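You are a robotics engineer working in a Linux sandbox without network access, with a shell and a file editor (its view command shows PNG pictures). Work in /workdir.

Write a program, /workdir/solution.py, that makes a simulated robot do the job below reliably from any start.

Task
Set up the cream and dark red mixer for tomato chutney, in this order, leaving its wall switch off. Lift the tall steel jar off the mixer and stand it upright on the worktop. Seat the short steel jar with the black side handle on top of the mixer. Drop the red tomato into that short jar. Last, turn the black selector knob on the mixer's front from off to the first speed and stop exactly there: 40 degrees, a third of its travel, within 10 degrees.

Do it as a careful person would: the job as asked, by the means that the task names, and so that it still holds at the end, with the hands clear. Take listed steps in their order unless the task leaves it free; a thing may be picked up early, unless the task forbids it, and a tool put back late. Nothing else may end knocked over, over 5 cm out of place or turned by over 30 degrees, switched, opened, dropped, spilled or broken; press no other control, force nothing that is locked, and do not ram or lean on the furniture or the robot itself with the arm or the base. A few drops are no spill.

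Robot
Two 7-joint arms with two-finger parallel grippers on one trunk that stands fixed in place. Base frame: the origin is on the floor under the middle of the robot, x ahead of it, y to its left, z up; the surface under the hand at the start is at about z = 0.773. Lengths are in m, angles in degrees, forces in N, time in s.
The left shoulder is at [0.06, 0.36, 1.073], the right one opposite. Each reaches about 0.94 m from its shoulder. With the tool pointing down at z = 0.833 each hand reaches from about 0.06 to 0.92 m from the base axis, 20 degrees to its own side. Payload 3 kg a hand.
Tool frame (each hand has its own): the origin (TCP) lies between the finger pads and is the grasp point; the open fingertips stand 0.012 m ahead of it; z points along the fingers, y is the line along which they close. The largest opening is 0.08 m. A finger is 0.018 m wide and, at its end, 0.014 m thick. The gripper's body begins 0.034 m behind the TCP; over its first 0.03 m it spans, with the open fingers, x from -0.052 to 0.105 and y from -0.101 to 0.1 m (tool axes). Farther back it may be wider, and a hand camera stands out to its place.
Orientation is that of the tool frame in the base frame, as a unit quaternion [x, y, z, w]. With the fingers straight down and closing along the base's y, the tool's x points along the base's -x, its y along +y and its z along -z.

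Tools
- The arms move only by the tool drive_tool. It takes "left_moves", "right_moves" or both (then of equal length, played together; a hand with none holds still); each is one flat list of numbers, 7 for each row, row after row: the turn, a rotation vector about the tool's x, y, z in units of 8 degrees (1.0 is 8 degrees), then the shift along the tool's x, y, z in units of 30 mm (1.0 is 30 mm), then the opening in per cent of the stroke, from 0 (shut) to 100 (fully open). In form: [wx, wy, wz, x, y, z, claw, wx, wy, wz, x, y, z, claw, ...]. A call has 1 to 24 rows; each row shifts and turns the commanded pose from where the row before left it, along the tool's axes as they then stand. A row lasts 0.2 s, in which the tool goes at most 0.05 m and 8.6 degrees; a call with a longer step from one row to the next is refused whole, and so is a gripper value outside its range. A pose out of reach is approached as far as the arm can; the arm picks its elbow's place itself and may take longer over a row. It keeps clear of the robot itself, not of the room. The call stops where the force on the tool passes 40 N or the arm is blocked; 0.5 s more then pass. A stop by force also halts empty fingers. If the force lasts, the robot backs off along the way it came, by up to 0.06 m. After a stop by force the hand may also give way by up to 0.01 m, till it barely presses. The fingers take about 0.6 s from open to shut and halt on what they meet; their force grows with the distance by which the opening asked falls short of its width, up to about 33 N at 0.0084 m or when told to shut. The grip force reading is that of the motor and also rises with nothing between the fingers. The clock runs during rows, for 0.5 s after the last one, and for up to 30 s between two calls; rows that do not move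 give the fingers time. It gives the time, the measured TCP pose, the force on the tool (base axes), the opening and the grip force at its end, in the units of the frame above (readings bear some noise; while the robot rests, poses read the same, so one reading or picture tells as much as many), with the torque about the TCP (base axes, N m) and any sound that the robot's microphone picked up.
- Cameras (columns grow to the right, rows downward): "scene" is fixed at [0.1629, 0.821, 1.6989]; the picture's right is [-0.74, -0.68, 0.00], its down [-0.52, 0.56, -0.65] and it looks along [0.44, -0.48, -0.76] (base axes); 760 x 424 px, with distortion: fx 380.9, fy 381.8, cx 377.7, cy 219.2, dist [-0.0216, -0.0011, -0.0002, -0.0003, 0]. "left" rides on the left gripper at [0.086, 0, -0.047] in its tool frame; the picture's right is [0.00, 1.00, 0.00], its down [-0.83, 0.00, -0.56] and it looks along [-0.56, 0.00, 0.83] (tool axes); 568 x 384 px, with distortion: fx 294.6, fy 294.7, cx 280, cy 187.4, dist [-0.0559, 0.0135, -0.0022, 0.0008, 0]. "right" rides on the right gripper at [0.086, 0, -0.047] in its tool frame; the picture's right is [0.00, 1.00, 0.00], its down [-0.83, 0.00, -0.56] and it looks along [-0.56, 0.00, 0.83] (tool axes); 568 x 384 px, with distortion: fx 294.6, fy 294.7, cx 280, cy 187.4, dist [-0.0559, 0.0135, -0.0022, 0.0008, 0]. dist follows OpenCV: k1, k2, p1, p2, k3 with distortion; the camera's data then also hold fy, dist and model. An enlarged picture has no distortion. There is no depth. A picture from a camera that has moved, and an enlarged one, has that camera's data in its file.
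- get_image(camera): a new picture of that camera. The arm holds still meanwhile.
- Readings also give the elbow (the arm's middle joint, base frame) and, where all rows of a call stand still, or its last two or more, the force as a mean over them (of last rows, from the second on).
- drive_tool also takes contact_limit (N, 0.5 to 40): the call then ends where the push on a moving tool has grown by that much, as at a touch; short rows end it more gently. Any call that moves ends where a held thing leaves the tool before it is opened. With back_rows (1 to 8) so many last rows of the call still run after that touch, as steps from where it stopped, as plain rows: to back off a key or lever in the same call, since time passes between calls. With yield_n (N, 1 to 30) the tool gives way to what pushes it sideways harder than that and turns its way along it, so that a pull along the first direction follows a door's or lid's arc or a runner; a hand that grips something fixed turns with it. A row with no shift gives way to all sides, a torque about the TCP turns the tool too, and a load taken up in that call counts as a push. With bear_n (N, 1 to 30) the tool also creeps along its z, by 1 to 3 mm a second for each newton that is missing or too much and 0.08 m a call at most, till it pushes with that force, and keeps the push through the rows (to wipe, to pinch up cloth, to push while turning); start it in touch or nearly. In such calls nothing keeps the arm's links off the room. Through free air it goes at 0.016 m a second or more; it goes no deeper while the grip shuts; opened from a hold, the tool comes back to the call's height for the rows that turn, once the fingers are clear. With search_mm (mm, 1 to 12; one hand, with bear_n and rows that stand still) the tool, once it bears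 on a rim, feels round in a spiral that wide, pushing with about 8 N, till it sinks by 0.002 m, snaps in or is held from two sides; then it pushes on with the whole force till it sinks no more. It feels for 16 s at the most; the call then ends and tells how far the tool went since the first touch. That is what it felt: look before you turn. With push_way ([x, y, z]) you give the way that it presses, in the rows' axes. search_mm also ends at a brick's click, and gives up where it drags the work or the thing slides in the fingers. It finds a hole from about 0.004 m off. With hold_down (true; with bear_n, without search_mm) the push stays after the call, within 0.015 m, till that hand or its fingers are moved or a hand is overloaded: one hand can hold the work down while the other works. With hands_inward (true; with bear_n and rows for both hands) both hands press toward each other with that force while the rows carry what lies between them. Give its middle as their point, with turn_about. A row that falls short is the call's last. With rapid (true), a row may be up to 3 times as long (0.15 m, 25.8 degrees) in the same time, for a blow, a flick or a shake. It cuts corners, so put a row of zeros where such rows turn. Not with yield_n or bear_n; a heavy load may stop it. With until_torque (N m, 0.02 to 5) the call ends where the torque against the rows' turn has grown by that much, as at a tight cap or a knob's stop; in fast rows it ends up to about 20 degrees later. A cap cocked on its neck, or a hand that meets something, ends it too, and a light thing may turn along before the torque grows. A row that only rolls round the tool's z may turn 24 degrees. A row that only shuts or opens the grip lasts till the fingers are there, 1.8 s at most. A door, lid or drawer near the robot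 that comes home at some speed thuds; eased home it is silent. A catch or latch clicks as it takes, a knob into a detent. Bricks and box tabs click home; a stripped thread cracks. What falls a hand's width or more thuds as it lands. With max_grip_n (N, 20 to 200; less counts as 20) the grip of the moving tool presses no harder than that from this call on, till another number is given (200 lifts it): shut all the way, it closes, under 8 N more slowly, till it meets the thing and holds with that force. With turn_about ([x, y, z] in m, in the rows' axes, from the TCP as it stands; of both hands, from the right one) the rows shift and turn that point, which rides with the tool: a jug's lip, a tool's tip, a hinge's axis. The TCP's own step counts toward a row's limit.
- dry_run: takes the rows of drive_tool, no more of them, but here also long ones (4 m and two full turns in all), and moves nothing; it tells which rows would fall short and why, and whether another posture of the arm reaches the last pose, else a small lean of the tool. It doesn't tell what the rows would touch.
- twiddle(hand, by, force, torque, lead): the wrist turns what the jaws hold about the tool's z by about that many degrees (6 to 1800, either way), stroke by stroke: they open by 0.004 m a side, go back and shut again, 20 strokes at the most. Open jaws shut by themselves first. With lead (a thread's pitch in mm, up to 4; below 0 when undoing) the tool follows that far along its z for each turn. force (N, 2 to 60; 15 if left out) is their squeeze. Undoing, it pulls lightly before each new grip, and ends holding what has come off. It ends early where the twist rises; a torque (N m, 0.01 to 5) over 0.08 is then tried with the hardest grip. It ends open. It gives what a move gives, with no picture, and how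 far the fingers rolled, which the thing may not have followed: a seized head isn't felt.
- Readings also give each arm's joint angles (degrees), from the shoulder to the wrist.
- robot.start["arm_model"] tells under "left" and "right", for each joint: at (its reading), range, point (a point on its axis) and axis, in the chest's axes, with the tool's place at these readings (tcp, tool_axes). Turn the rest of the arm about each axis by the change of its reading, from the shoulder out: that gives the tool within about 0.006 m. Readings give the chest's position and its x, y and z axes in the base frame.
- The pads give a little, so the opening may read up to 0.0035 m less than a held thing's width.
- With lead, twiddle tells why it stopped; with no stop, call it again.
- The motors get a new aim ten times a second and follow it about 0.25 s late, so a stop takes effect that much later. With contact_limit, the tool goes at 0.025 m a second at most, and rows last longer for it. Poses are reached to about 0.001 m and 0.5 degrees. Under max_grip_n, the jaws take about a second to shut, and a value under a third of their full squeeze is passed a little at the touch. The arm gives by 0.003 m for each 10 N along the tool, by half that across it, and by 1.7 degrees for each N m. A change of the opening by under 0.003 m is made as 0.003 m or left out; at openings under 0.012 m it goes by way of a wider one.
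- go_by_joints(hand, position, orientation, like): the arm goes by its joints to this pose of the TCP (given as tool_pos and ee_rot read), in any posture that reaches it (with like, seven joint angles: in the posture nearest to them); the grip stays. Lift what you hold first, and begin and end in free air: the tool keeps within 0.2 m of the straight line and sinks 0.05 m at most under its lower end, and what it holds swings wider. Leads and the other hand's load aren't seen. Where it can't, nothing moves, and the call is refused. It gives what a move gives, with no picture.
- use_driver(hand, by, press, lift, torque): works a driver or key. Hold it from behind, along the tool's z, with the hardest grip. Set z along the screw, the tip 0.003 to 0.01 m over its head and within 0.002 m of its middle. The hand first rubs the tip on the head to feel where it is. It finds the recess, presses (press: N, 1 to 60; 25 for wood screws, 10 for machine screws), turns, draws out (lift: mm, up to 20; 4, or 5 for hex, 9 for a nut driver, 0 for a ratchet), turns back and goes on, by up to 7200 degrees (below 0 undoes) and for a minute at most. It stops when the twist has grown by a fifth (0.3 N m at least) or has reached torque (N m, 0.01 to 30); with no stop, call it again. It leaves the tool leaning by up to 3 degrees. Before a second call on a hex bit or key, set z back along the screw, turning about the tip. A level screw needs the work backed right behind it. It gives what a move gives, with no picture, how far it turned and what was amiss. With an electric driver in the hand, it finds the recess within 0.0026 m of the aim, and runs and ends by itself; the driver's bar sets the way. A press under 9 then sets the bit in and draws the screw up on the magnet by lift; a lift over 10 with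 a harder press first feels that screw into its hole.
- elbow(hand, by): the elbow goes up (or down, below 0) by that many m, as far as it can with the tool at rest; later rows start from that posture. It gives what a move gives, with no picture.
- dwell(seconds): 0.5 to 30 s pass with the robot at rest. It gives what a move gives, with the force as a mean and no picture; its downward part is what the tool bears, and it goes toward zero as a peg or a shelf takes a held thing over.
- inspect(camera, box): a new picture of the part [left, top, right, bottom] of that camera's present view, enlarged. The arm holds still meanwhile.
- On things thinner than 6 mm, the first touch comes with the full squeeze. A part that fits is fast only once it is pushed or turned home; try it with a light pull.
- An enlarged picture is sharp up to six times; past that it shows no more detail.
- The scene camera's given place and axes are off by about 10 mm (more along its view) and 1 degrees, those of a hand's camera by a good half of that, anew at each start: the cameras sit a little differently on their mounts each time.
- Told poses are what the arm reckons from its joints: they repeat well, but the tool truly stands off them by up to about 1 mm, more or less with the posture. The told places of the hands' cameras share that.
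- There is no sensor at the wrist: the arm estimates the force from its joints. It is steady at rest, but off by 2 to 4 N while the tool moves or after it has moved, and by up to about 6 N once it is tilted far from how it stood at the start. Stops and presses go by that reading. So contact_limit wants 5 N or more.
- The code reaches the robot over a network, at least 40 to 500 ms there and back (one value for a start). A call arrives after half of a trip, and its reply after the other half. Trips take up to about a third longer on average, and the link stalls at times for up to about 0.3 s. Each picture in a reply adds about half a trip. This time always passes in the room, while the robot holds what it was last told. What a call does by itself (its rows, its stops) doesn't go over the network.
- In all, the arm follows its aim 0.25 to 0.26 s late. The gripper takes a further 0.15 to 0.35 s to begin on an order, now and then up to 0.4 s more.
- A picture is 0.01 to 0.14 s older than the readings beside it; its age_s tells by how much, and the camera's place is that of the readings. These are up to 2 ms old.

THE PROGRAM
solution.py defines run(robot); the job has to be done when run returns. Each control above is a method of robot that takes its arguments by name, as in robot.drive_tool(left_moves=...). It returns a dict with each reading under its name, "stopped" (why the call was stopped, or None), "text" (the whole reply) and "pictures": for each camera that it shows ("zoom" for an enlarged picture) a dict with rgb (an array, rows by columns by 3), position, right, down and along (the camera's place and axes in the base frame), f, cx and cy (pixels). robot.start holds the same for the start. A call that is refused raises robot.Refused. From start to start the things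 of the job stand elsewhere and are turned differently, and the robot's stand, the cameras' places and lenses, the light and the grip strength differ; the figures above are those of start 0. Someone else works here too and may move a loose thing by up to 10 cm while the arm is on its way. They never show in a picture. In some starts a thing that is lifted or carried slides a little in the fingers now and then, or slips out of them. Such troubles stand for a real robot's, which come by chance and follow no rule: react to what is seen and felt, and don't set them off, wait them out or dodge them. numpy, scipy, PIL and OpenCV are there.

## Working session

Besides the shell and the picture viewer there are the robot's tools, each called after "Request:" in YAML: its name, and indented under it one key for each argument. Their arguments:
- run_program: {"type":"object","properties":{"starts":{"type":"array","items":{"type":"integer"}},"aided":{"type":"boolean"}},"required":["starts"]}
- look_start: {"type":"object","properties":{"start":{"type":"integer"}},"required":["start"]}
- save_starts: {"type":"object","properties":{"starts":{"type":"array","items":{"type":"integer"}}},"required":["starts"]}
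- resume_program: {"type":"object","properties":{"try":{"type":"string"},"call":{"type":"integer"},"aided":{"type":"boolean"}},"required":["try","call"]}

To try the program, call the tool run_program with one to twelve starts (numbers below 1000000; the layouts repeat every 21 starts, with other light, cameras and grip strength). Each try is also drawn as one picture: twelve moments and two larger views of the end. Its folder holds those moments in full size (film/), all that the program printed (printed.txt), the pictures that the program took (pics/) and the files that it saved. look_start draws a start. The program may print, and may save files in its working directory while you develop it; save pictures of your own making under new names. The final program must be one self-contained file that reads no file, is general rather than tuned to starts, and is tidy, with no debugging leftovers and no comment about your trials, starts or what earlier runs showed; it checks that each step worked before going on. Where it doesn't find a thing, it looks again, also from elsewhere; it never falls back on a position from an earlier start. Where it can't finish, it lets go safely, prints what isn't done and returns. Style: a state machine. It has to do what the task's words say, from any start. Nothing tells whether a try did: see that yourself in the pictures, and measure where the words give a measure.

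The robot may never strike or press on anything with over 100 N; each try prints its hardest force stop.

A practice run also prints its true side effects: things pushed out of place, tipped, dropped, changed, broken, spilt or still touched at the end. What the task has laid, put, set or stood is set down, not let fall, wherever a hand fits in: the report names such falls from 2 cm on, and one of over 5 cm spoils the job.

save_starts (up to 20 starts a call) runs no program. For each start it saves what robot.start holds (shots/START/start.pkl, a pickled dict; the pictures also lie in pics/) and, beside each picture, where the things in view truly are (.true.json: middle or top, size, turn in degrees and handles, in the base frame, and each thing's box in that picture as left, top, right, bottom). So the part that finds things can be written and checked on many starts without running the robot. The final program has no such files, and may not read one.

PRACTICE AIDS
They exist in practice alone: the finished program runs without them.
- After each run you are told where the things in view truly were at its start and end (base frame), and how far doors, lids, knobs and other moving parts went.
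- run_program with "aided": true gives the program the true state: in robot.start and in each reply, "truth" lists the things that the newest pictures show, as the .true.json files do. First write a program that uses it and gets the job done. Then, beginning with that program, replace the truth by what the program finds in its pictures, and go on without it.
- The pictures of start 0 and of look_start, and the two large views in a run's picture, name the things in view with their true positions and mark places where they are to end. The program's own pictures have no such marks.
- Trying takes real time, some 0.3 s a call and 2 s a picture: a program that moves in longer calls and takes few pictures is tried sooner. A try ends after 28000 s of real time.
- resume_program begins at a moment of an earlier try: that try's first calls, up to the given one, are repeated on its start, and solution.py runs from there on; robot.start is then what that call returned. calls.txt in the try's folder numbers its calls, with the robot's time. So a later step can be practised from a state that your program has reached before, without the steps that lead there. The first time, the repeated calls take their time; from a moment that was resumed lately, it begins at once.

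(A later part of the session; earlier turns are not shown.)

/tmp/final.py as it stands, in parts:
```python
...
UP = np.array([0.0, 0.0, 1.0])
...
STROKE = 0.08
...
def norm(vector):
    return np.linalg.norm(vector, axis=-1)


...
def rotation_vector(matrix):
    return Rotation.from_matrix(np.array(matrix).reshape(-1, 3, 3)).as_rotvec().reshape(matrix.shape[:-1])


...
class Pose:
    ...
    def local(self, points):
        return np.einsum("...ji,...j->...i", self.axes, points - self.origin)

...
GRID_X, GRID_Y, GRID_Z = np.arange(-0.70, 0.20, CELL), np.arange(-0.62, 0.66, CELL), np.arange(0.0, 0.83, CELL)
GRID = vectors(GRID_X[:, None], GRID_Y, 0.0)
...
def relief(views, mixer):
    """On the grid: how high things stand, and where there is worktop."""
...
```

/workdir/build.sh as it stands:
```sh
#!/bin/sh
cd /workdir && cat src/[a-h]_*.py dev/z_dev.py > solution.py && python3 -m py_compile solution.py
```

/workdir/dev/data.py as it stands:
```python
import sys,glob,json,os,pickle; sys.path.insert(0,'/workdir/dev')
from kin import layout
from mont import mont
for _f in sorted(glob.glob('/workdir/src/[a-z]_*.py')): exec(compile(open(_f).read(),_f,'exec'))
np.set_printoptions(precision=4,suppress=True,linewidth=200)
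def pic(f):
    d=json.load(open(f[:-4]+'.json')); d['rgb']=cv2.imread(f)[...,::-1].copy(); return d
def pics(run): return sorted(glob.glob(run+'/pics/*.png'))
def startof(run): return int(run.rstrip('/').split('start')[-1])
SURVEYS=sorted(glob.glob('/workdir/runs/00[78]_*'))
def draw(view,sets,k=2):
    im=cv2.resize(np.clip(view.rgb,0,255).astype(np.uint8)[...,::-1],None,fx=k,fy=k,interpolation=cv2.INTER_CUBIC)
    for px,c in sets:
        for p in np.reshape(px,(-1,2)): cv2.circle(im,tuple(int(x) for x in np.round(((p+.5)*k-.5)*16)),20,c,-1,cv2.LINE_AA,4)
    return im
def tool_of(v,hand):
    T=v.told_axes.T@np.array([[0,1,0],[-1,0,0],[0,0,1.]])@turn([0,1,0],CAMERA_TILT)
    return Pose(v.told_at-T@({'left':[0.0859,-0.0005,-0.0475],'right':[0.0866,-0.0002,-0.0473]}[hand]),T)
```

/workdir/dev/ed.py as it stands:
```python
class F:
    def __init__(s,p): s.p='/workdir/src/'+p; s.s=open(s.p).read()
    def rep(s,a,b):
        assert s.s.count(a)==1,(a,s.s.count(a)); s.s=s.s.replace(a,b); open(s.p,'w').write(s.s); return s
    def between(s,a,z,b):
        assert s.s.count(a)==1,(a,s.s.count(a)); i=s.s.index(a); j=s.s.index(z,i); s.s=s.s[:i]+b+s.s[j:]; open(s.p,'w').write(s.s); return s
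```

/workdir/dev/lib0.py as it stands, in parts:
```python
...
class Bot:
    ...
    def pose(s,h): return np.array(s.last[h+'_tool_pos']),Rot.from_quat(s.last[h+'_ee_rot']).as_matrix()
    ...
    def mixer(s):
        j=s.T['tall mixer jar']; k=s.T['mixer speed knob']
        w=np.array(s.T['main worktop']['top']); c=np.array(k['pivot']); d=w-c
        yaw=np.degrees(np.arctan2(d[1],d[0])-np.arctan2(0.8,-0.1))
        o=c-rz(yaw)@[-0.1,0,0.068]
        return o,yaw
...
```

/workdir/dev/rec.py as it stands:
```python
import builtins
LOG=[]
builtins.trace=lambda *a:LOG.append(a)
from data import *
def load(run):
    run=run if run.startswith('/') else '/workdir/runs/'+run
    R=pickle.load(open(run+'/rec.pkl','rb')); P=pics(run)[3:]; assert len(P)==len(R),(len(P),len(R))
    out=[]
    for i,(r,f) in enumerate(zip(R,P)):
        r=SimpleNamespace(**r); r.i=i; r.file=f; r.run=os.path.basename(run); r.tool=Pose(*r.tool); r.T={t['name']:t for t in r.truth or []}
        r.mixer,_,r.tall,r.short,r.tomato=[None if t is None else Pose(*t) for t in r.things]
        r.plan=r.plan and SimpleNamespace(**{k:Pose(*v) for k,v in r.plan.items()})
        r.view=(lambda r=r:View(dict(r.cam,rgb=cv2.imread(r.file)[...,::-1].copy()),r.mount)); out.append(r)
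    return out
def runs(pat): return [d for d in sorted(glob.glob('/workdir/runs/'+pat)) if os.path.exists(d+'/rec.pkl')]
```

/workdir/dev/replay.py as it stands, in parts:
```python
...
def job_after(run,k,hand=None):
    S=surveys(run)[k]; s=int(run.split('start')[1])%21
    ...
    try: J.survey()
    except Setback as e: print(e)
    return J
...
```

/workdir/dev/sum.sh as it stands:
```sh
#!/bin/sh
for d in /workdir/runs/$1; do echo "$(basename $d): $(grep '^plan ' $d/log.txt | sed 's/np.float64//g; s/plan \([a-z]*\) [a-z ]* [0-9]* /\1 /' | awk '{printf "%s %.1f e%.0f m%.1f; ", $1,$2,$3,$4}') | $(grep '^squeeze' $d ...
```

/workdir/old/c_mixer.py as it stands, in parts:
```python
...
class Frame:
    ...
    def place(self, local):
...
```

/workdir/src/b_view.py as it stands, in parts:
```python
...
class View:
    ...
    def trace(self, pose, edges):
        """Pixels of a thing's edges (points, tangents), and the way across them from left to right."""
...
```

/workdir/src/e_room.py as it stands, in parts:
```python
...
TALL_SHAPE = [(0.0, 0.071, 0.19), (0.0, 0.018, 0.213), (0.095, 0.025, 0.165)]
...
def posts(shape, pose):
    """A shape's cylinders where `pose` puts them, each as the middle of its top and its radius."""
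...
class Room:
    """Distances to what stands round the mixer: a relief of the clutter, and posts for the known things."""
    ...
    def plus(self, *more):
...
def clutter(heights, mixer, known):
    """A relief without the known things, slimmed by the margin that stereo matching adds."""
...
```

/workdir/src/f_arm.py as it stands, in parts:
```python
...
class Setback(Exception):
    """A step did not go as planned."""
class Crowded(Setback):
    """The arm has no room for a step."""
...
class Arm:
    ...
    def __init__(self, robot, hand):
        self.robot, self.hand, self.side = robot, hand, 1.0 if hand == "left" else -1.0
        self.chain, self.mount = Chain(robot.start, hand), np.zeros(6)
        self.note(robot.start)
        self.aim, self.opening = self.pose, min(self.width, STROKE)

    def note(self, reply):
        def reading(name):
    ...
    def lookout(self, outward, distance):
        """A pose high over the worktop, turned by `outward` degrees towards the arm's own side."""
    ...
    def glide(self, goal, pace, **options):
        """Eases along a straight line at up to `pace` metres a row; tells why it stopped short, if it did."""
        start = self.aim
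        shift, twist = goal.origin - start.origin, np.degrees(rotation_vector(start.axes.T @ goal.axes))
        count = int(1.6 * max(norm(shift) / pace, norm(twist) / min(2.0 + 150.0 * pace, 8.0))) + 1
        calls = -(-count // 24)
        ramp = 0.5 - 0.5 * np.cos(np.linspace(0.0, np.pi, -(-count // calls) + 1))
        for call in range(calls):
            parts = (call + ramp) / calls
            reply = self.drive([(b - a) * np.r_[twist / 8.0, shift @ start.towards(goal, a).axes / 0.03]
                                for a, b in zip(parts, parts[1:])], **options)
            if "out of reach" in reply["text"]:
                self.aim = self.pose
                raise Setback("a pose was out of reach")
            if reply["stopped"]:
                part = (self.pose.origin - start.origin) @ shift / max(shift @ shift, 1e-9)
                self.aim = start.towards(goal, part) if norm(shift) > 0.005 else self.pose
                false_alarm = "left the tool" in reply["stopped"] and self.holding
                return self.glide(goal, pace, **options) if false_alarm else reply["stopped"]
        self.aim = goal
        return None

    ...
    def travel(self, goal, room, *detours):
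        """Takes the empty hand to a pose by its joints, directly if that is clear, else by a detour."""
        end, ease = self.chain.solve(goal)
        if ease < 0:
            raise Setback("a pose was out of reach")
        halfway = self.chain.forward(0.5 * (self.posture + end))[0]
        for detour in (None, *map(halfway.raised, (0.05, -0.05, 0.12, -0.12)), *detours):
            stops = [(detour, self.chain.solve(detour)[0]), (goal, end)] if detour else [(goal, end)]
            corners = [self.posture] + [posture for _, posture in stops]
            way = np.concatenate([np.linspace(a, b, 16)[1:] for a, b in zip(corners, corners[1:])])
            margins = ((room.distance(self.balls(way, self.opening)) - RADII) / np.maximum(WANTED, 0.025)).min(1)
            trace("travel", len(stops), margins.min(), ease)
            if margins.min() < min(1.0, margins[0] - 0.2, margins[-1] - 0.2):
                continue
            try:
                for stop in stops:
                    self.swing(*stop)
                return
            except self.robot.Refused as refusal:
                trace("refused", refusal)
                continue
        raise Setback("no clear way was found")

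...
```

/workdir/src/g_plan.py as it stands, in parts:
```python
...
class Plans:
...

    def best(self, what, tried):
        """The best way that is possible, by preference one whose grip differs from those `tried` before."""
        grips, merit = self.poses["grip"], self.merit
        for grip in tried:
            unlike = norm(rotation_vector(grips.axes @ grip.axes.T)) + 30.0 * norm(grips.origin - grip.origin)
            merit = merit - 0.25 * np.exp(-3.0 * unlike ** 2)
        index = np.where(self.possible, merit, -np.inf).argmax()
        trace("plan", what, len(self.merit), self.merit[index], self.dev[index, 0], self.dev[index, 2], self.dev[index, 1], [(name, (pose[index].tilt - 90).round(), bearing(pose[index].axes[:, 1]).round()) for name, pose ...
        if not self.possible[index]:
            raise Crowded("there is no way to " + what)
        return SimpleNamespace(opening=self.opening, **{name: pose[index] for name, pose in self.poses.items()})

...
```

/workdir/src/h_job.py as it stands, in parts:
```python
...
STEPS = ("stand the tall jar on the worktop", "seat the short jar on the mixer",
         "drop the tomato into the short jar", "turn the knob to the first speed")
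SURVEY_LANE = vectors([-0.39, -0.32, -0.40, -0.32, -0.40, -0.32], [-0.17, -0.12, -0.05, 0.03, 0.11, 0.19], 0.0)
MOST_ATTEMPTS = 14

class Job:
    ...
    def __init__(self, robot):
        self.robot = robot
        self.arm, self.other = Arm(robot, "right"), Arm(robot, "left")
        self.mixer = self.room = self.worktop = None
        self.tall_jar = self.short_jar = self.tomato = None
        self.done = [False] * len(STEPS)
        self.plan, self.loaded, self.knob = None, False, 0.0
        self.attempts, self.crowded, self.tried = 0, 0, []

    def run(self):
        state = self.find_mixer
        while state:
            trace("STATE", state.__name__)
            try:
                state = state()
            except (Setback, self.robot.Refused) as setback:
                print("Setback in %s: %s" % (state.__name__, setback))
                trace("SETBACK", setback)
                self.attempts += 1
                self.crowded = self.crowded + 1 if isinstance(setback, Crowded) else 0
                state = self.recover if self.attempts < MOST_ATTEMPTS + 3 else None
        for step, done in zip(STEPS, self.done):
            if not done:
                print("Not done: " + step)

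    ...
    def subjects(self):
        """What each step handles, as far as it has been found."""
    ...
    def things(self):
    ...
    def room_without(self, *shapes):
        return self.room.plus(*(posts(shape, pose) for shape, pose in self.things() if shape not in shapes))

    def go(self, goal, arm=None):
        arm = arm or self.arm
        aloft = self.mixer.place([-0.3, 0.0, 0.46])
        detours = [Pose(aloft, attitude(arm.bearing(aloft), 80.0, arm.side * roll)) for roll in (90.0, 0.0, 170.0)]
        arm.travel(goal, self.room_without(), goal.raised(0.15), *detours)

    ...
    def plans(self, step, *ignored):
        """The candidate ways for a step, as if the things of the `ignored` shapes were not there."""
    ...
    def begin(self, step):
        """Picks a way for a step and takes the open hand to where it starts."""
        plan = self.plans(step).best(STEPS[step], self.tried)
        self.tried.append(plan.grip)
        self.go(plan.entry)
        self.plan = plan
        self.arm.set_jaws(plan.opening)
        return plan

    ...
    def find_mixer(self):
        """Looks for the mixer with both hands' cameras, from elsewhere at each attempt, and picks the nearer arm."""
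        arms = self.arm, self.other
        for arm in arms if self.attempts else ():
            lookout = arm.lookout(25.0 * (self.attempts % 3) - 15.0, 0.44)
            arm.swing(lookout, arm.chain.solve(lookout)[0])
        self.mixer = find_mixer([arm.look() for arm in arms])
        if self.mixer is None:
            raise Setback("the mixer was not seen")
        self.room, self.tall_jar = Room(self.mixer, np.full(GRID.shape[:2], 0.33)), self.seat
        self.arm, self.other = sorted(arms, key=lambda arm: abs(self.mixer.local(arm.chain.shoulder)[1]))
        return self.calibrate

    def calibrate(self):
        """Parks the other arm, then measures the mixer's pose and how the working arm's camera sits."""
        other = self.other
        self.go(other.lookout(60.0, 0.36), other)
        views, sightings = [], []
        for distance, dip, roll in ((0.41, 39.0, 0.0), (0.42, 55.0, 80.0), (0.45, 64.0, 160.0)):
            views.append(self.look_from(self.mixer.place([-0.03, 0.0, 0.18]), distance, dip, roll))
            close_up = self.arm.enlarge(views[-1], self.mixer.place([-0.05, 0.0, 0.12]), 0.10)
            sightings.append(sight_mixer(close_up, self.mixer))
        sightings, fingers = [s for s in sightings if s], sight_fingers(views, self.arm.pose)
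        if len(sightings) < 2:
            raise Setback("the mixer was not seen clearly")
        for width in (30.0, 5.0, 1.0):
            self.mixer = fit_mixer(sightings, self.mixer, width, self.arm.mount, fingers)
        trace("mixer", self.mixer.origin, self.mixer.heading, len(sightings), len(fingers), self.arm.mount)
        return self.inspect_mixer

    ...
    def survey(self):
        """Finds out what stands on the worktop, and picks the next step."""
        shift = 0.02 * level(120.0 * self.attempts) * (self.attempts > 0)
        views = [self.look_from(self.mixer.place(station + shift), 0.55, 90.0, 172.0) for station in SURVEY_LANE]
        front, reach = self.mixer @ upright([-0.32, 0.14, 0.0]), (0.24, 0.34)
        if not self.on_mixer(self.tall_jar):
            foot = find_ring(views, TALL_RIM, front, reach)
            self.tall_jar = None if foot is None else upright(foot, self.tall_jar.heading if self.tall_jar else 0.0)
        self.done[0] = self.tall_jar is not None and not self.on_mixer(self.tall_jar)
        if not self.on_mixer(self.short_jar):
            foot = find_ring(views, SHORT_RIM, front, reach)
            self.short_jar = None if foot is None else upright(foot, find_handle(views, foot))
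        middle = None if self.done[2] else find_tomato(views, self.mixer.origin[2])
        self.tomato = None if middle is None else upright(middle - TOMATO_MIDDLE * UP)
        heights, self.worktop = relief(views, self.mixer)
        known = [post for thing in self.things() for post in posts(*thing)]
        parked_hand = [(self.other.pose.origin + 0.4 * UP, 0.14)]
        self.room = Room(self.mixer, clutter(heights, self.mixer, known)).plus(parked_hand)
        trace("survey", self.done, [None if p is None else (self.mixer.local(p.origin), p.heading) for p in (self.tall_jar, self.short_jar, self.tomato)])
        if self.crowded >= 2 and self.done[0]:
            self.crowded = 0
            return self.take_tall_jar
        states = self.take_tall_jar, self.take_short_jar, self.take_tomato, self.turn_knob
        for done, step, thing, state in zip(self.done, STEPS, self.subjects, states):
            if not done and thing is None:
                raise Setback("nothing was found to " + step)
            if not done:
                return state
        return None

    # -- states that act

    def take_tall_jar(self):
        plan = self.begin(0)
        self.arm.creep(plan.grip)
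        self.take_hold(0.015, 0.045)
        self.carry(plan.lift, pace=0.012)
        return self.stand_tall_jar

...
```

```bash
cd /workdir; cat src/e_room.py; grep "^survey\|^plan \|^mixer" runs/056_start219/log.txt runs/051_start93/log.txt runs/047_start51/log.txt | sed 's/np.float64//g; s/array//g; s/np\.//g; s/runs.//; s/.log.txt//' | cut -c1-230 | awk '{k=substr($1,1,12); c[k]++; if (c[k]<=7) print}'; cd dev; cat > /tmp/t5.py <<'E'
from rec import *
R=[r for r in load('056_start210') if r.state=='take_tomato']; cv2.imwrite('/tmp/m.png',np.hstack([cv2.imread(R[i].file) for i in (2,-1)]))
E
PYTHONPATH=.:$PYTHONPATH python /tmp/t5.py
```

```text
# ---------------------------------------------------------------- what stands on the worktop

CELL = 0.01
GRID_X, GRID_Y, GRID_Z = np.arange(-0.70, 0.20, CELL), np.arange(-0.62, 0.66, CELL), np.arange(0.0, 0.83, CELL)
GRID = vectors(GRID_X[:, None], GRID_Y, 0.0)
LAYERS = np.r_[-0.78, -0.4, -0.2, -0.12, -0.06, 0.0, np.arange(0.02, 0.39, 0.012)]


def texture(view):
    """Local contrast of a hand camera's picture; NaN where the open fingers show."""
    contrast = np.tanh((blur(view.shade, 1.3) - blur(view.shade, 6.0)) / 0.15)
    columns, rows = ((np.arange(view.size[k]) - view.middle[k]) / view.focal[k] for k in (0, 1))
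    contrast[(rows[:, None] > 0.30) & (np.abs(columns) > 0.28)] = np.nan
    return contrast


def sweep(view, views, textures, worktop):
    """Heights above the worktop of what `view` shows, at a third of its size; NaN where unsure."""
    columns, rows = np.meshgrid(np.arange(1, view.size[0], 3), np.arange(1, view.size[1], 3))
    rays = view.rays(np.stack([columns, rows], -1)).reshape(rows.shape + (3,))
    own, agreement = textures[view][rows, columns], []
    for height in LAYERS:
        points = view.at + rays * (worktop + height - view.at[2]) / np.minimum(rays[..., 2:], -0.1)
        matches = []
        for other in (other for other in views if other is not view):
            seen = cv2.remap(textures[other], other.project(points).astype(np.float32), None,
                             cv2.INTER_LINEAR, borderValue=np.nan)
            blind = np.isnan(seen + own)
            a, b = np.where(blind, 0, seen), np.where(blind, 0, own)
            match = 2 * blur(a * b, 2.0) / (blur(a * a + b * b, 2.0) + 0.004)
            matches.append(np.where(blur(blind.astype(np.float32), 1.4) > 0.1, 0, match))
        agreement.append(np.sort(matches, 0)[-2:].mean(0))
    return np.where(np.max(agreement, 0) > 0.65, LAYERS[np.argmax(agreement, 0)], np.nan).astype(np.float32)


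def relief(views, mixer):
    """On the grid: how high things stand, and where there is worktop."""
    textures = {view: texture(view) for view in views}
    on, through = np.zeros((2, len(LAYERS)) + GRID.shape[:2])
    for view in views:
        heights = sweep(view, views, textures, mixer.origin[2])
        for k in np.flatnonzero(LAYERS >= 0):
            pixels = (view.project(mixer.place(GRID + LAYERS[k] * UP)) - 1.0) / 3.0
            seen = cv2.remap(heights, pixels.astype(np.float32), None, cv2.INTER_NEAREST, borderValue=np.nan)
            on[k] += np.abs(seen - LAYERS[k]) < 0.013
            through[k] += seen < LAYERS[k] - 0.013
    solid = (on >= 2) & (on > through)
    pieces, _ = ndimage.label(solid & (LAYERS > 0.025)[:, None, None], np.ones((3, 3, 3)))
    sizeable = (pieces > 0) & (np.bincount(pieces.ravel())[pieces] >= 20)
    heights = (sizeable * (LAYERS - 0.008)[:, None, None]).max(0)
    level_top = np.pad(solid[LAYERS == 0][0] | (heights > 0), 8)
    level_top = ndimage.binary_closing(ndimage.binary_opening(level_top, iterations=2), iterations=5)
    return heights, ndimage.binary_fill_holes(level_top)[8:-8, 8:-8]


# Things of known shape as upright cylinders: x in the thing's own axes, radius, height.
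MIXER_SHAPE = [(0.0, 0.104, 0.05), (0.0, 0.094, 0.11), (0.0, 0.083, 0.16), (0.0, 0.068, COLLAR_TOP)]
KNOB_SHAPE = [(-0.105, 0.024, 0.09)]
TALL_SHAPE = [(0.0, 0.071, 0.19), (0.0, 0.018, 0.213), (0.095, 0.025, 0.165)]
HANDLE_SHAPE = [(0.068, 0.012, 0.096), (0.092, 0.013, 0.096)]
SHORT_SHAPE = [(0.0, 0.055, 0.107)] + HANDLE_SHAPE
TOMATO_SHAPE = [(0.0, 0.028, 0.046)]

# Boxes in the mixer's axes that the arms keep out of, since the survey may miss what is thin, dark or overhead.
KEEP_OUT = {"wall": ((0.145, -1.0, -1.0), (1.0, 1.0, 1.0)),
            "shelf": ((-0.05, -1.0, 0.815), (1.0, 1.0, 1.0)),
            "hood": ((-0.33, -1.0, 0.815), (1.0, -0.2, 1.0)),
            "hob": ((-0.36, -1.0, -1.0), (1.0, -0.21, 0.09)),
            "pots": ((-0.435, -1.0, -1.0), (1.0, -0.295, 0.30)),
            "pot handles": ((-0.435, -1.0, 0.2), (-0.32, -0.235, 0.30)),
            "near utensils": ((-0.135, 0.275, -1.0), (1.0, 1.0, 0.19)),
            "far utensils": ((-0.30, 0.425, -1.0), (1.0, 1.0, 0.21))}


def posts(shape, pose):
    """A shape's cylinders where `pose` puts them, each as the middle of its top and its radius."""
    return [(pose.place([x, 0.0, height]), radius) for x, radius, height in shape] if pose else []


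def post_distance(points, top, radius):
    beside, above = norm((points - top)[..., :2]) - radius, (points - top)[..., 2]
    return np.hypot(np.maximum(beside, 0), np.maximum(above, 0)) + np.minimum(np.maximum(beside, above), 0)


class Room:
    """Distances to what stands round the mixer: a relief of the clutter, and posts for the known things."""

    def __init__(self, mixer, heights=np.zeros(GRID.shape[:2])):
        self.frame, self.posts = mixer, []
        cells = vectors(GRID_X[:, None, None], GRID_Y[:, None], GRID_Z)
        solid = GRID_Z <= heights[..., None] + 0.004
        for low, high in KEEP_OUT.values():
            solid |= ((cells > low) & (cells < high)).all(-1)
        self.field = ndimage.distance_transform_edt(~solid, CELL)

    def plus(self, *more):
        room = copy.copy(self)
        room.posts = sum(more, self.posts)
        return room

    def distance(self, points):
        cells = (self.frame.local(points) - [GRID_X[0], GRID_Y[0], 0.0]) / CELL
        distance = ndimage.map_coordinates(self.field, np.moveaxis(cells, -1, 0), order=1, mode="nearest")
        for post in self.posts:
            distance = np.minimum(distance, post_distance(points, *post))
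        return distance


def clutter(heights, mixer, known):
    """A relief without the known things, slimmed by the margin that stereo matching adds."""
    heights = ndimage.grey_erosion(heights, 3)
    for top, radius in known:
        near = norm((mixer.place(GRID) - top)[..., :2]) < radius + 0.032
        heights = np.where(near & (heights < mixer.local(top)[2] + 0.03), 0.0, heights)
    return heights
056_start219:mixer [0.8363 0.0775 0.7837] 5.172 3 2 [-0.0054  0.0169  0.0009 -0.0015  0.0006 -0.0147]
056_start219:survey [False, False, False, False] [(([ 0.0005, -0.0002,  0.16  ]), (5.172035800583933)), (([-0.2248,  0.1476,  0.    ]), (134.0)), (([-0.416 ,  0.2683,  0.    ]), (0.0))]
056_start219:plan stand the tall jar on the worktop 1440 -2.8693 12.8355 2.1001 16.6672 [('grip', (35.0), (-81.0)), ('place', (35.0), (-51.0))]
056_start219:survey [True, False, False, False] [(([-0.4614,  0.1204,  0.    ]), (35.000039916161725)), (([-0.225 ,  0.1475,  0.    ]), (134.0)), (([-0.4163,  0.2683, -0.    ]), (0.0))]
056_start219:plan seat the short jar on the mixer 1820 -0.8083 10.8125 0.6138 7.3214 [('grip', (50.0), (-74.0)), ('place', (50.0), (-101.0))]
056_start219:survey [True, True_, False_, False] [(([-0.4613,  0.1205,  0.    ]), (35.000039916161725)), (([ 0.0003, -0.0012,  0.1582]), (108.00050494359445)), (([-0.4162,  0.2708,  0.    ]), (0.0))]
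056_start219:plan drop the tomato into the short jar 3024 -1.5793 10.9843 0.1359 0.7752 [('grip', (50.0), (-117.0)), ('place', (55.0), (119.0))]
051_start93:mixer [0.8368 0.0787 0.7846] 5.3553 3 2 [ 0.0033 -0.0077  0.0071  0.0105  0.0019 -0.003 ]
051_start93:survey [False, False, False, False] [(([0.0005, 0.0001, 0.16  ]), (5.355287236234293)), (([-0.2241,  0.1467,  0.    ]), (138.0)), (([-0.4142,  0.2671,  0.    ]), (0.0))]
051_start93:plan stand the tall jar on the worktop 1440 -0.8534 31.4512 1.7811 6.4017 [('grip', (55.0), (-90.0)), ('place', (55.0), (-93.0))]
051_start93:survey [True, False, False, False] [(([-0.4444, -0.1397,  0.    ]), (2.537513907667261)), (([-0.224 ,  0.1466,  0.    ]), (138.0)), (([-0.4142,  0.2671,  0.    ]), (0.0))]
051_start93:plan seat the short jar on the mixer 1820 -0.2173 33.8465 2.0 6.4824 [('grip', (60.0), (-46.0)), ('place', (60.0), (-110.0))]
051_start93:survey [True, False, False, False] [(([-0.4442, -0.1398,  0.    ]), (2.537513907667261)), (([-0.1524,  0.1733,  0.    ]), (138.0)), (([-0.4141,  0.2671,  0.    ]), (0.0))]
051_start93:plan seat the short jar on the mixer 1820 -0.3378 16.9799 1.7174 6.0972 [('grip', (65.0), (-71.0)), ('place', (65.0), (-110.0))]
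047_start51:mixer [0.8348 0.0783 0.783 ] 5.0231 3 2 [ 0.0033 -0.0071  0.0029 -0.0058 -0.0043 -0.0127]
047_start51:survey [False, False, False, False] [(([ 0.0006, -0.0008,  0.16  ]), (5.023146643690502)), (([-0.2246,  0.146 ,  0.    ]), (136.0)), (([-0.4161,  0.266 ,  0.    ]), (0.0))]
047_start51:plan stand the tall jar on the worktop 1440 -0.7903 32.4941 2.803 [('grip', (55.0), (-90.0)), ('place', (55.0), (-95.0))]
047_start51:survey [True, False, False, False] [(([-0.4674, -0.1379,  0.    ]), (0.5071091531660558)), (([-0.2244,  0.1459,  0.    ]), (138.0)), (([-0.4159,  0.2663,  0.    ]), (0.0))]
047_start51:plan seat the short jar on the mixer 1820 -0.2156 27.1974 1.9013 [('grip', (65.0), (-46.0)), ('place', (65.0), (-110.0))]
047_start51:survey [True, True_, False_, False] [(([-0.4674, -0.1378,  0.    ]), (0.5071091531660558)), (([0.0008, 0.0006, 0.16  ]), (70.0)), (([-0.416 ,  0.2661,  0.    ]), (0.0))]
047_start51:plan drop the tomato into the short jar 1890 -0.292 28.5802 0.9877 [('grip', (60.0), (81.0)), ('place', (65.0), (70.0))]
```

View /tmp/m.png

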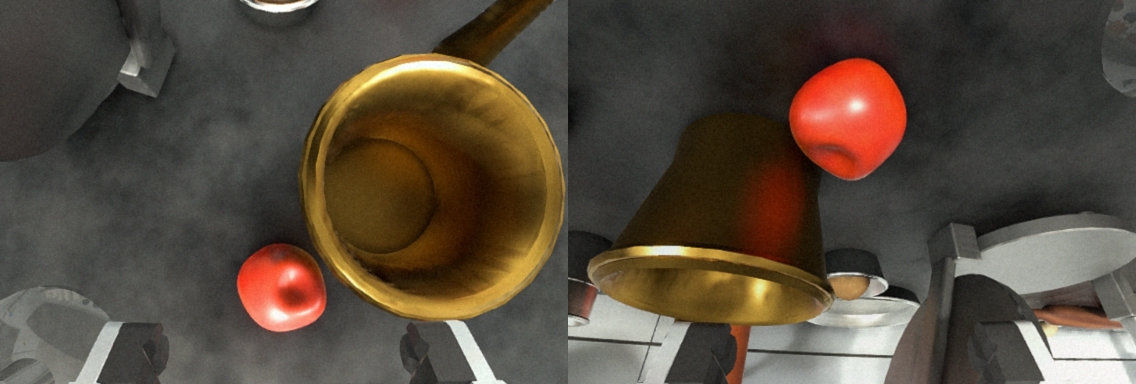

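```bash
cd /workdir/dev; cat replay.py; cat > /tmp/t6.py <<'E'
from rec import *
R=[r for r in load('056_start210') if r.state=='survey']
ims=[]
for k in (0,3,6):
    S=R[6*k:6*k+6]; m=S[0].mixer; h,w=relief([r.view() for r in S],m)
    i0=np.searchsorted(GRID_X,-0.345); j0=np.searchsorted(GRID_Y,0.245)
    print(k); print((1000*h[i0:i0+20,j0:j0+18]).round().astype(int)) if k!=3 else None
print(m.local(np.array([0.58,0.23,0.816])), m.local(np.array([0.503,0.263,0.791])),GRID_X[i0],GRID_Y[j0])
E
PYTHONPATH=.:$PYTHONPATH python /tmp/t6.py | sed 's/  */ /g'
```

```text
import sys; sys.path.insert(0,'/workdir/dev')
from rec import *
def surveys(run):
    R=load(run); out=[]; i=0
    while i<len(R):
        if R[i].state=='survey':
            j=i
            while j<len(R) and R[j].state=='survey': j+=1
            out.append(R[i:j]); i=j
        else: i+=1
    return out
def job_after(run,k,hand=None):
    S=surveys(run)[k]; s=int(run.split('start')[1])%21
    st=pickle.load(open(f'/workdir/shots/{s}/start.pkl','rb')); J=Job(SimpleNamespace(start=st)); r=S[0]
    J.arm=Arm(J.robot,hand or r.hand); J.other=Arm(J.robot,'left' if J.arm.hand=='right' else 'right'); J.other.pose=J.other.lookout(60.,.36); J.mixer,J.tall_jar,J.short_jar,J.tomato=r.mixer,r.tall,r.short,r.tomato
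    J.done[1]=J.on_mixer(J.short_jar); V=iter([x.view() for x in S]); J.look_from=lambda *a,**k: next(V)
    try: J.survey()
    except Setback as e: print(e)
    return J
def why(P):
    i=np.where(P.possible,P.merit,P.merit-1e6).argmax(); g=P.poses['grip'][i]
    return 'n %d merit %.2f ease/fing/rest/liking %s pitch %.0f'%(P.possible.sum(),P.merit[i],P.dev[i].round(2),g.tilt-90)
def heightmap(J):
    h=(J.room.field<=0)[...,:60].sum(-1)*CELL
    im=cv2.applyColorMap(np.clip(h/0.3*255,0,255).astype(np.uint8),cv2.COLORMAP_JET); im[~J.worktop]//=2
    im=cv2.resize(im,None,fx=4,fy=4,interpolation=cv2.INTER_NEAREST)
    for th in J.things():
        for top,r in posts(*th):
            l=J.mixer.local(top); cv2.circle(im,(int((l[1]-GRID_Y[0])*400+2),int((l[0]-GRID_X[0])*400+2)),int(r*400),(255,255,255))
    return im[::-1,::-1]
if __name__=='__main__':
    for a in sys.argv[1:]:
        run,k,steps=a.split(':'); J=job_after(run,int(k))
        for st in steps: print(a,st,why(J.plans(int(st))))
0
[[24 0 0 0 0 0 0 0 0 0 0 0 0 0 0 0 0 0]
 [ 0 0 0 0 0 0 0 0 0 0 0 0 0 0 0 0 0 0]
 [ 0 0 0 0 0 0 0 0 0 0 0 0 0 0 0 0 0 0]
 [ 0 0 0 0 0 0 0 0 0 0 0 0 0 0 0 0 0 0]
 [ 0 0 0 0 0 0 0 0 0 0 0 0 0 0 0 0 0 0]
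 [ 0 0 0 0 0 84 72 84 84 84 72 0 0 0 0 0 0 0]
 [ 0 0 0 84 84 84 84 84 84 84 84 84 72 0 0 0 0 0]
 [ 0 0 84 84 84 84 84 84 84 84 84 84 72 60 0 0 0 0]
 [ 0 84 84 84 84 84 84 84 84 84 84 84 96 72 60 0 0 0]
 [ 0 84 84 84 84 84 84 84 84 84 84 84 84 84 72 0 0 0]
 [ 0 84 84 84 84 84 72 72 60 60 84 84 96 84 72 0 0 0]
 [ 0 84 84 96 84 84 60 0 0 0 84 84 96 84 72 0 0 0]
 [ 0 84 84 96 96 84 0 0 0 0 72 84 84 84 84 72 0 0]
 [84 84 84 96 96 84 72 0 0 0 24 72 84 84 72 60 0 0]
 [ 0 84 84 84 96 84 84 0 0 0 84 84 84 96 84 72 0 0]
 [ 0 84 84 84 84 84 84 72 0 84 84 84 84 72 72 72 0 0]
 [ 0 0 84 84 84 84 84 84 72 72 72 72 60 60 0 0 0 0]
 [ 0 0 0 84 84 84 84 72 72 60 60 0 0 0 0 0 0 0]
 [ 0 0 0 0 0 84 84 84 72 60 0 0 0 0 0 0 0 0]
 [ 0 0 0 0 0 0 0 72 72 60 48 0 0 0 0 0 0 0]]
3
6
[[ 0 0 0 0 0 0 0 0 0 0 0 0 0 0 0 0 0 0]
 [ 0 0 0 0 0 0 0 0 0 24 24 24 24 24 24 0 0 0]
 [ 0 0 0 0 0 0 0 0 24 24 24 24 24 24 24 24 0 0]
 [ 0 0 0 0 0 0 0 24 24 24 24 24 24 36 36 24 24 0]
 [ 0 0 0 0 0 0 24 24 24 24 36 36 36 36 36 36 24 0]
 [ 0 0 0 0 0 24 24 24 24 24 36 36 36 36 36 36 24 0]
 [ 0 0 0 0 84 84 84 84 60 48 48 48 36 36 36 36 24 0]
 [ 0 0 84 84 84 84 84 84 84 84 84 84 72 36 36 36 24 24]
 [ 0 84 84 84 84 84 96 84 84 84 84 84 84 84 60 0 0 0]
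 [ 0 84 84 84 84 96 96 84 84 84 84 84 84 84 72 0 0 0]
 [ 0 84 84 84 84 84 84 60 72 60 84 96 96 84 72 0 0 0]
 [ 0 84 84 84 84 84 60 0 0 0 84 96 96 96 72 0 0 0]
 [ 0 84 84 84 84 84 60 0 0 24 72 84 96 96 84 72 0 0]
 [ 0 84 84 96 96 84 72 0 0 24 24 72 96 96 84 72 0 0]
 [ 0 84 84 96 96 84 84 72 0 0 24 84 96 96 84 84 0 0]
 [ 0 84 84 84 84 84 84 72 60 72 84 84 84 84 84 72 0 0]
 [ 0 0 84 84 84 84 84 84 84 84 84 84 84 84 84 60 0 0]
 [ 0 0 0 84 84 84 84 84 84 84 84 84 84 72 60 60 0 0]
 [ 0 0 0 0 72 84 84 84 84 84 72 72 60 60 0 0 0 0]
 [ 0 0 0 0 0 24 72 72 72 60 60 0 0 0 0 0 0 0]]
[-0.2199 0.3304 0.0427] [-0.2926 0.3721 0.0177] -0.33999999999999964 0.2500000000000008
```

```bash
cd /workdir/dev; sed -n 95,204p ../src/a_base.py; grep -m2 "go_by l\|go_by r" ../runs/056_start219/log.txt
```

```text
        return bearing(self.axes[..., 0])

    @property
    def tilt(self):
        return np.degrees(np.arccos(np.clip(self.axes[..., 2, 2], -1.0, 1.0)))

    def place(self, local):
        return self.origin + np.einsum("...ij,...j->...i", self.axes, np.asarray(local, float))

    def local(self, points):
        return np.einsum("...ji,...j->...i", self.axes, points - self.origin)

    def inverse(self):
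        return Pose(self.local(np.zeros(3)), np.swapaxes(self.axes, -1, -2))

    def shifted(self, shift):
        return Pose(self.origin + shift, self.axes)

    def raised(self, height):
        return self.shifted(vectors(0.0, 0.0, height))

    def turned(self, rotation, pivot):
        return Pose(pivot, rotation) @ self.shifted(-pivot)

    def towards(self, other, part):
        twist = np.degrees(rotation_vector(other.axes @ np.swapaxes(self.axes, -1, -2)))
        return Pose(self.origin + part * (other.origin - self.origin),
                    turn(unit(twist), part * norm(twist)) @ self.axes)


def upright(foot, heading=0.0):
    return Pose(foot, turn(UP, heading))


def viewing_pose(target, distance, heading, dip, roll):
    """The tool pose whose camera looks at `target` from `distance` away, `dip` below level."""
    camera = attitude(heading, dip, roll)
    axes = camera @ turn([0, 1, 0], CAMERA_TILT)
    return Pose(target - np.asarray(distance)[..., None] * camera[..., 2] - axes @ CAMERA_AT, axes)


# ---------------------------------------------------------------- arm model

class Chain:
    """Kinematics of one arm, for many postures at once (radians)."""

    def __init__(self, start, hand):
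        model = start["arm_model"][hand]
        chest, origin = np.array(start["chest axes"]), np.array(start["chest position"])
        self.zero = np.radians(model["at"])
        self.low, self.high = np.radians(model["range"]).T
        self.points = np.array(model["point"]) @ chest + origin
        self.axes = unit(np.array(model["axis"]) @ chest)
        self.tcp = np.array(model["tcp"]) @ chest + origin
        self.tool = (np.array(model["tool_axes"]) @ chest).T
        self.shoulder = self.points[0]

    def forward(self, q):
        """The tool's pose, and a point and the axis of each joint."""
        steps = turn(self.axes, np.degrees(q - self.zero))
        spin, shift = np.broadcast_to(np.eye(3), q.shape[:-1] + (3, 3)), 0.0
        points, axes = [], []
        for i, point in enumerate(self.points):
            points.append(spin @ point + shift)
            axes.append(spin @ self.axes[i])
            spin = spin @ steps[..., i, :, :]
            shift = points[-1] - spin @ point
        return Pose(spin @ self.tcp + shift, spin @ self.tool), np.stack(points, -2), np.stack(axes, -2)

    def approach(self, q, goal, rounds, tidy=0.0):
        """Least joint motion towards the poses; `tidy` also draws the elbow upright."""
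        for _ in range(rounds):
            tool, points, spins = self.forward(q)
            twist = rotation_vector(goal.axes @ np.swapaxes(tool.axes, -1, -2))
            error = np.concatenate([goal.origin - tool.origin, 0.2 * twist], -1)
            columns = np.concatenate([np.cross(spins, tool.origin[..., None, :] - points), 0.2 * spins], -1)
            jacobian = np.swapaxes(columns, -1, -2)
            wish = -tidy * q * [0, 0, 1, 0, 0, 0, 0]
            rest = error[..., None] - jacobian @ wish[..., None]
            step = wish + (columns @ np.linalg.solve(jacobian @ columns + 1e-4 * np.eye(6), rest))[..., 0]
            step /= np.maximum(1.0, np.abs(step).max(-1, keepdims=True) / 0.5)
            q = np.clip(q + step, self.low, self.high)
        return q, norm(error)

    def ease(self, q, error=0.0):
        """Degrees left to the nearest joint stop, straight elbow or straight wrist."""
        room = np.degrees(np.minimum(q - self.low, self.high - q).min(-1))
        room = np.minimum(room, np.degrees(q[..., 3]) - 27.0)
        room = np.minimum(room, np.degrees(q[..., 5]))
        return np.where(error < 0.002, room, -90.0)

    def solve(self, goal):
        """The easiest elbow-up posture for each pose, and its ease."""
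        q = np.zeros((3,) + goal.origin.shape[:-1] + (7,)) + np.radians([0.0, 10, 0, 100, 0, 70, 0])
        q[..., 0] = self.axes[0, 2] * np.radians(bearing(goal.origin - self.shoulder))
        q.T[6] = np.radians([-170.0, -70.0, 30.0])
        q, _ = self.approach(q, goal, 14, tidy=0.7)
        q, error = self.approach(q, goal, 4)
        ease = self.ease(q, error)
        return np.choose(ease.argmax(0)[..., None], q), ease.max(0)

    def follow(self, path):
        """Postures along a list of poses, and the least ease on the way."""
        q, ease = self.solve(path[0])
        postures = []
        for goal in path:
            q, error = self.approach(q, goal, 4)
            postures.append(q)
            ease = np.minimum(ease, self.ease(q, error))
        return np.array(postures), ease
  go_by l t 3.4 [0.2399, 0.6718, 1.3033] F [1.7, 0.2, 0.6] w 0.0799 g 0.0 q [-64, -36, 3, 120, 2, 91, -2] 
  go_by r t 6.4 [0.61, -0.0422, 1.1995] F [-0.6, 2.8, -2.3] w 0.0799 g 0.0 q [23, 3, 7, 101, 0, 60, 0] 
```

```bash
cd /workdir/dev; cat > /tmp/e.py <<'E'
from ed import F
(F('e_room.py').rep('heights = ndimage.grey_erosion(heights, 3)','heights = ndimage.grey_erosion(heights, footprint=ndimage.generate_binary_structure(2, 1))')
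.rep('''        heights = np.where(near & (heights < mixer.local(top)[2] + 0.03), 0.0, heights)
''','''        height = mixer.local(top)[2]
        heights = np.where(near & (heights < min(height + 0.03, 1.4 * height)), 0.0, heights)
'''))
(F('f_arm.py').rep('''        self.aim, self.opening = self.pose, min(self.width, STROKE)
''','''        self.aim, self.opening = self.pose, min(self.width, STROKE)
        self.parked = self.lookout(60.0, 0.36)
''')
.rep('''                self.aim = self.pose
                raise Setback("a pose was out of reach")''','''                self.aim = self.pose
                raise Crowded("a pose was out of reach")''')
.rep('''            raise Setback("a pose was out of reach")''','''            raise Crowded("a pose was out of reach")''')
.rep('raise Setback("no clear way was found")','raise Crowded("no clear way was found")'))
(F('g_plan.py').between('    def best(self, what, tried):','        trace("plan", what','''    def rated(self, failures):
        """The merits of the ways that are possible, less a penalty for grips like those that have failed."""
        grips, merit = self.poses["grip"], self.merit
        for grip, penalty in failures:
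            unlike = norm(rotation_vector(grips.axes @ grip.axes.T)) + 30.0 * norm(grips.origin - grip.origin)
            merit = merit - penalty * np.exp(-3.0 * unlike ** 2)
        return np.where(self.possible, merit, -np.inf)

    def best(self, what, failures):
        index = self.rated(failures).argmax()
'''))
(F('h_job.py').rep('''        self.attempts, self.crowded, self.tried = 0, 0, []
''','''        self.attempts, self.last_grip, self.failures = 0, None, []
''')
.rep('''                self.crowded = self.crowded + 1 if isinstance(setback, Crowded) else 0
''','''                if self.last_grip:
                    self.failures.append((self.last_grip, 1.5 if isinstance(setback, Crowded) else 0.15))
''')
.rep('''        return self.room.plus(*(posts(shape, pose) for shape, pose in self.things() if shape not in shapes))
''','''        other_arm = [(foot + UP, 0.13) for foot in (self.other.chain.shoulder, self.other.parked.origin)]
        return self.room.plus(other_arm, *(posts(shape, pose) for shape, pose in self.things() if shape not in shapes))

    def other_handed(self):
        """The job as it would be with the other arm at work."""
        job = copy.copy(self)
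        job.arm, job.other = self.other, self.arm
        return job
''')
.rep('''    def go(self, goal, arm=None):
        arm = arm or self.arm
        aloft = self.mixer.place([-0.3, 0.0, 0.46])
''','''    def go(self, goal):
        arm, aloft = self.arm, self.mixer.place([-0.3, 0.0, 0.46])
''')
.rep('''.best(STEPS[step], self.tried)
        self.tried.append(plan.grip)
''','''.best(STEPS[step], self.failures)
        self.last_grip = plan.grip
''')
.rep('''        other = self.other
        self.go(other.lookout(60.0, 0.36), other)
''','''        self.other_handed().go(self.other.parked)
''')
.rep('''        parked_hand = [(self.other.pose.origin + 0.4 * UP, 0.14)]
        self.room = Room(self.mixer, clutter(heights, self.mixer, known)).plus(parked_hand)
''','''        self.room = Room(self.mixer, clutter(heights, self.mixer, known))
''')
.rep('"""Finds out what stands on the worktop, and picks the next step."""','"""Finds out what stands on the worktop."""')
.between('        if self.crowded >= 2 and self.done[0]:','    # -- states that act','''        return self.choose_step

    # -- states that decide

    def choose_step(self):
        """Takes the next step, unless the other arm, or the tall jar stood elsewhere, would make it much easier."""
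        step = self.done.index(False)
        if self.subjects[step] is None:
            raise Setback("nothing was found to " + STEPS[step])
        states = self.take_tall_jar, self.take_short_jar, self.take_tomato, self.turn_knob
        merits = {states[step]: self.plans(step).rated(self.failures).max()}
        if merits[states[step]] < -1.0 and self.detours < MOST_DETOURS:
            merits[self.change_arms] = self.other_handed().plans(step).rated(self.failures).max() - 0.6
            if step > 0:
                merits[self.take_tall_jar] = self.plans(step, TALL_SHAPE).rated(self.failures).max() - 0.9
        trace("options", {state.__name__: round(merit, 2) for state, merit in merits.items()})
        state = max(merits, key=merits.get)
        self.detours += state != states[step]
        return state

    def change_arms(self):
        self.arm, self.other = self.other, self.arm
        return self.calibrate

''')
.rep('self.attempts, self.last_grip, self.failures = 0, None, []','self.attempts, self.detours = 0, 0\n        self.last_grip, self.failures = None, []')
.rep('MOST_ATTEMPTS = 14','MOST_ATTEMPTS, MOST_DETOURS = 14, 5'))
E
PYTHONPATH=.:$PYTHONPATH python /tmp/e.py; grep -n "def fit_mixer" -A32 ../src/c_mixer.py; grep -n "class View" -A28 ../src/b_view.py; cat > /tmp/t7.py <<'E'
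from replay import *
from multiprocessing import Pool
def job(run):
    out=[]
    for hand in ('right','left'):
        J=job_after(run,0,hand)
        try: out.append('%s %s'%(hand[0],' '.join('%.2f'%J.plans(s,*([TALL_SHAPE] if s else [])).rated([]).max() for s in range(4))))
        except Exception as e: out.append(repr(e))
    y=np.mean([J.mixer.local(a.chain.shoulder)[1] for a in (J.arm,J.other)])
    return y,run,startof(run)%21,out
L={startof(d)%21:os.path.basename(d) for p in ('047*','048*','051*','056*') for d in runs(p)}
with Pool(2) as p:
    for o in sorted(p.map(job,L.values())): print('%.3f'%o[0],*o[1:])
E
time OMP_NUM_THREADS=1 PYTHONPATH=.:$PYTHONPATH python /tmp/t7.py
```

```text
49:def fit_mixer(sightings, guess, width, mount=None, fingers=()):
50-    """The mixer pose that suits the sightings; given a `mount`, that is calibrated as well."""
51-    def mixer_at(x):
52-        return upright(guess.origin + 0.01 * x[:3], guess.heading + 5.0 * x[3])
53-
54-    def misfits(x):
55-        trial = None if mount is None else 0.007 * x[4:]
56-        edges = [s.misfit(mixer_at(x), trial) for s in sightings] + [s.misfit(s.pose, trial) for s in fingers]
57-        return np.concatenate([tame(np.concatenate(edges), width), 0.3 * x[:4], 2.0 * x[4:]])
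58-
59-    x = least_squares(misfits, np.zeros(4) if mount is None else np.r_[np.zeros(4), mount / 0.007]).x
60-    if mount is not None:
61-        mount[:] = 0.007 * x[4:]
62-    return mixer_at(x)
63-
64-
65-def sight_mixer(view, guess):
66-    """The mixer's borders and pose in one picture, near `guess`; None if they are not there."""
67-    mixer, _ = match_mixer(view, guess, (0.12, 0.12), 0.008, [0])
68-    mixer, _ = match_mixer(view, mixer, (0.012, 0.012), 0.003, span(20, 4))
69-    for reach in (0.006, 0.004, 0.003):
70-        sighting = Sighting(view, mixer, mixer_borders(view, mixer), reach, red_to_cream, 0.0005)
71-        mixer = sighting.pose = fit_mixer([sighting], mixer, 3.0)
72-    return sighting if (np.abs(sighting.misfit(mixer)) < 3.0).sum() >= 30 else None
73-
74-
75-def find_mixer(views):
76-    """A first pose of the mixer from any pictures that may show it."""
77-    ahead = upright([0.8, 0.0, ROUGH_WORKTOP])
78-    matches = [(*match_mixer(view, ahead, (0.3, 0.75), 0.012, [0]), view) for view in views]
79-    for mixer, score, view in sorted(matches, key=lambda match: -match[1]):
80-        sighting = sight_mixer(view, mixer) if score > 0.15 else None
81-        if sighting:
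5:class View:
6-    """A picture and its camera. `mount` (turn, shift) corrects how the camera sits."""
7-
8-    def __init__(self, picture, mount):
9-        self.rgb = np.asarray(picture["rgb"], np.float32)
10-        self.told_at = np.array(picture["position"], float)
11-        self.told_axes = np.array([picture[name] for name in ("right", "down", "along")], float)
12-        self.focal = np.array([picture["f"], picture.get("fy", picture["f"])], float)
13-        self.middle = np.array([picture["cx"], picture["cy"]], float)
14-        self.lens = np.array(picture.get("dist", np.zeros(5)), float)
15-        self.size = np.array(self.rgb.shape[1::-1])
16-        self.mount = mount
17-        self.grey = self.rgb.mean(2)
18-        spread = np.ptp(self.rgb, axis=2) / (self.rgb.max(2) + 1.0)
19-        neutral = (spread < 0.35) & (self.grey > 25) & (self.grey < 240)
20-        cast = self.rgb[neutral].mean(0) if neutral.any() else np.ones(3)
21-        self.rgb = self.rgb * (cast.mean() / cast).astype(np.float32)
22-        self.red = self.rgb[..., 0] - self.rgb[..., 1]
23-        self.shade = np.log(self.grey + 15.0)
24-
25-    def camera(self, mount=None):
26-        mount = self.mount if mount is None else mount
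27-        axes = Rotation.from_rotvec(mount[:3]).as_matrix() @ self.told_axes
28-        return self.told_at + mount[3:] @ self.told_axes, axes
29-
30-    @property
31-    def at(self):
32-        return self.camera()[0]
33-
-0.016 047_start57 15 ['r -inf -0.49 -inf -0.95', 'l -1.22 -0.34 -0.50 -0.43']
-0.007 056_start219 9 ['r -3.35 -0.33 -0.82 -0.72', 'l -0.85 -0.22 -0.40 -0.49']
0.032 056_start211 1 ['r -0.48 -0.12 -0.32 -0.48', 'l -2.02 -0.28 -0.33 -0.40']
0.074 051_start83 20 ['r -0.72 -0.27 -0.38 -0.45', 'l -1.12 -0.21 -0.45 -0.37']
0.105 048_start77 14 ['r -1.14 -0.11 -0.23 -0.65', 'l -inf -inf -inf -0.35']
0.108 056_start216 6 ['r -1.20 -0.23 -0.29 -0.51', 'l -1.52 -0.32 -0.44 -0.33']
0.122 051_start81 18 ['r -1.10 -0.13 -0.26 -0.55', 'l -inf -inf -inf -0.38']
0.132 056_start212 2 ['r -1.58 -0.12 -0.25 -0.74', 'l -1.81 -inf -inf -0.33']
0.152 051_start80 17 ['r -2.52 -0.33 -0.40 -0.52', 'l -inf -inf -2.02 -0.32']
0.162 056_start210 0 ['r -1.24 -0.14 -0.29 -0.57', 'l -1.46 -0.44 -0.52 -0.32']
0.172 051_start82 19 ['r -1.63 -0.12 -0.26 -0.70', 'l -inf -inf -inf -0.52']
0.175 048_start75 12 ['r -0.86 -0.34 -0.34 -0.50', 'l -inf -inf -inf -0.73']
0.177 056_start213 3 ['r -0.53 -0.14 -0.37 -0.66', 'l -inf -inf -inf -0.70']
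0.191 056_start218 8 ['r -1.81 -0.11 -0.66 -0.86', 'l -inf -inf -inf -0.62']
0.274 056_start220 10 ['r -0.89 -0.27 -0.35 -0.96', 'l -inf -inf -inf -inf']
0.299 056_start217 7 ['r -1.74 -0.24 -0.33 -0.59', 'l -inf -inf -inf -inf']
0.320 056_start215 5 ['r -1.67 -0.15 -0.32 -0.85', 'l -inf -inf -inf -inf']
0.350 048_start79 16 ['r -1.17 -0.11 -0.35 -0.65', 'l -inf -inf -inf -inf']
0.357 051_start97 13 ['r -1.21 -0.24 -0.30 -0.79', 'l -inf -inf -inf -inf']
0.358 056_start214 4 ['r -1.61 -0.16 -0.33 -0.61', 'l -inf -inf -inf -inf']
0.408 048_start53 11 ['r -0.93 -0.20 -0.38 -0.62', 'l -inf -inf -inf -inf']
real	7m13.330s
user	12m33.932s
sys	0m2.831s
```

```bash
cd /workdir/dev; cat > /tmp/e.py <<'E'
from ed import F
(F('h_job.py').rep('''        return self.calibrate

    def calibrate(self):
        """Parks the other arm, then measures the mixer's pose and how the working arm's camera sits."""
        self.other_handed().go(self.other.parked)
''','''        return self.park_other_arm

    def calibrate(self):
        """Measures the mixer's pose and how the working arm's camera sits."""
''')
.rep('''        return self.calibrate

    # -- states that act
''','''        return self.park_other_arm

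    # -- states that act

    def park_other_arm(self):
        self.other_handed().go(self.other.parked)
        return self.inspect_mixer if self.arm.mount.any() else self.calibrate
''')
.rep('''        self.room, self.tall_jar = Room(self.mixer, np.full(GRID.shape[:2], 0.33)), self.seat
''','''        self.room, self.tall_jar = Room(self.mixer, np.full(GRID.shape[:2], 0.33)), self.tall_jar or self.seat
'''))
E
PYTHONPATH=.:$PYTHONPATH python /tmp/e.py; cd ..; ./build.sh; grep -n -B1 -A3 "237.8 s" runs/056_start210/calls.txt
```

```text
116-116 235.9 s drive_tool
117:117 237.8 s drive_tool
118-118 239.3 s drive_tool
119-119 241.6 s drive_tool
120-120 244.9 s drive_tool
```

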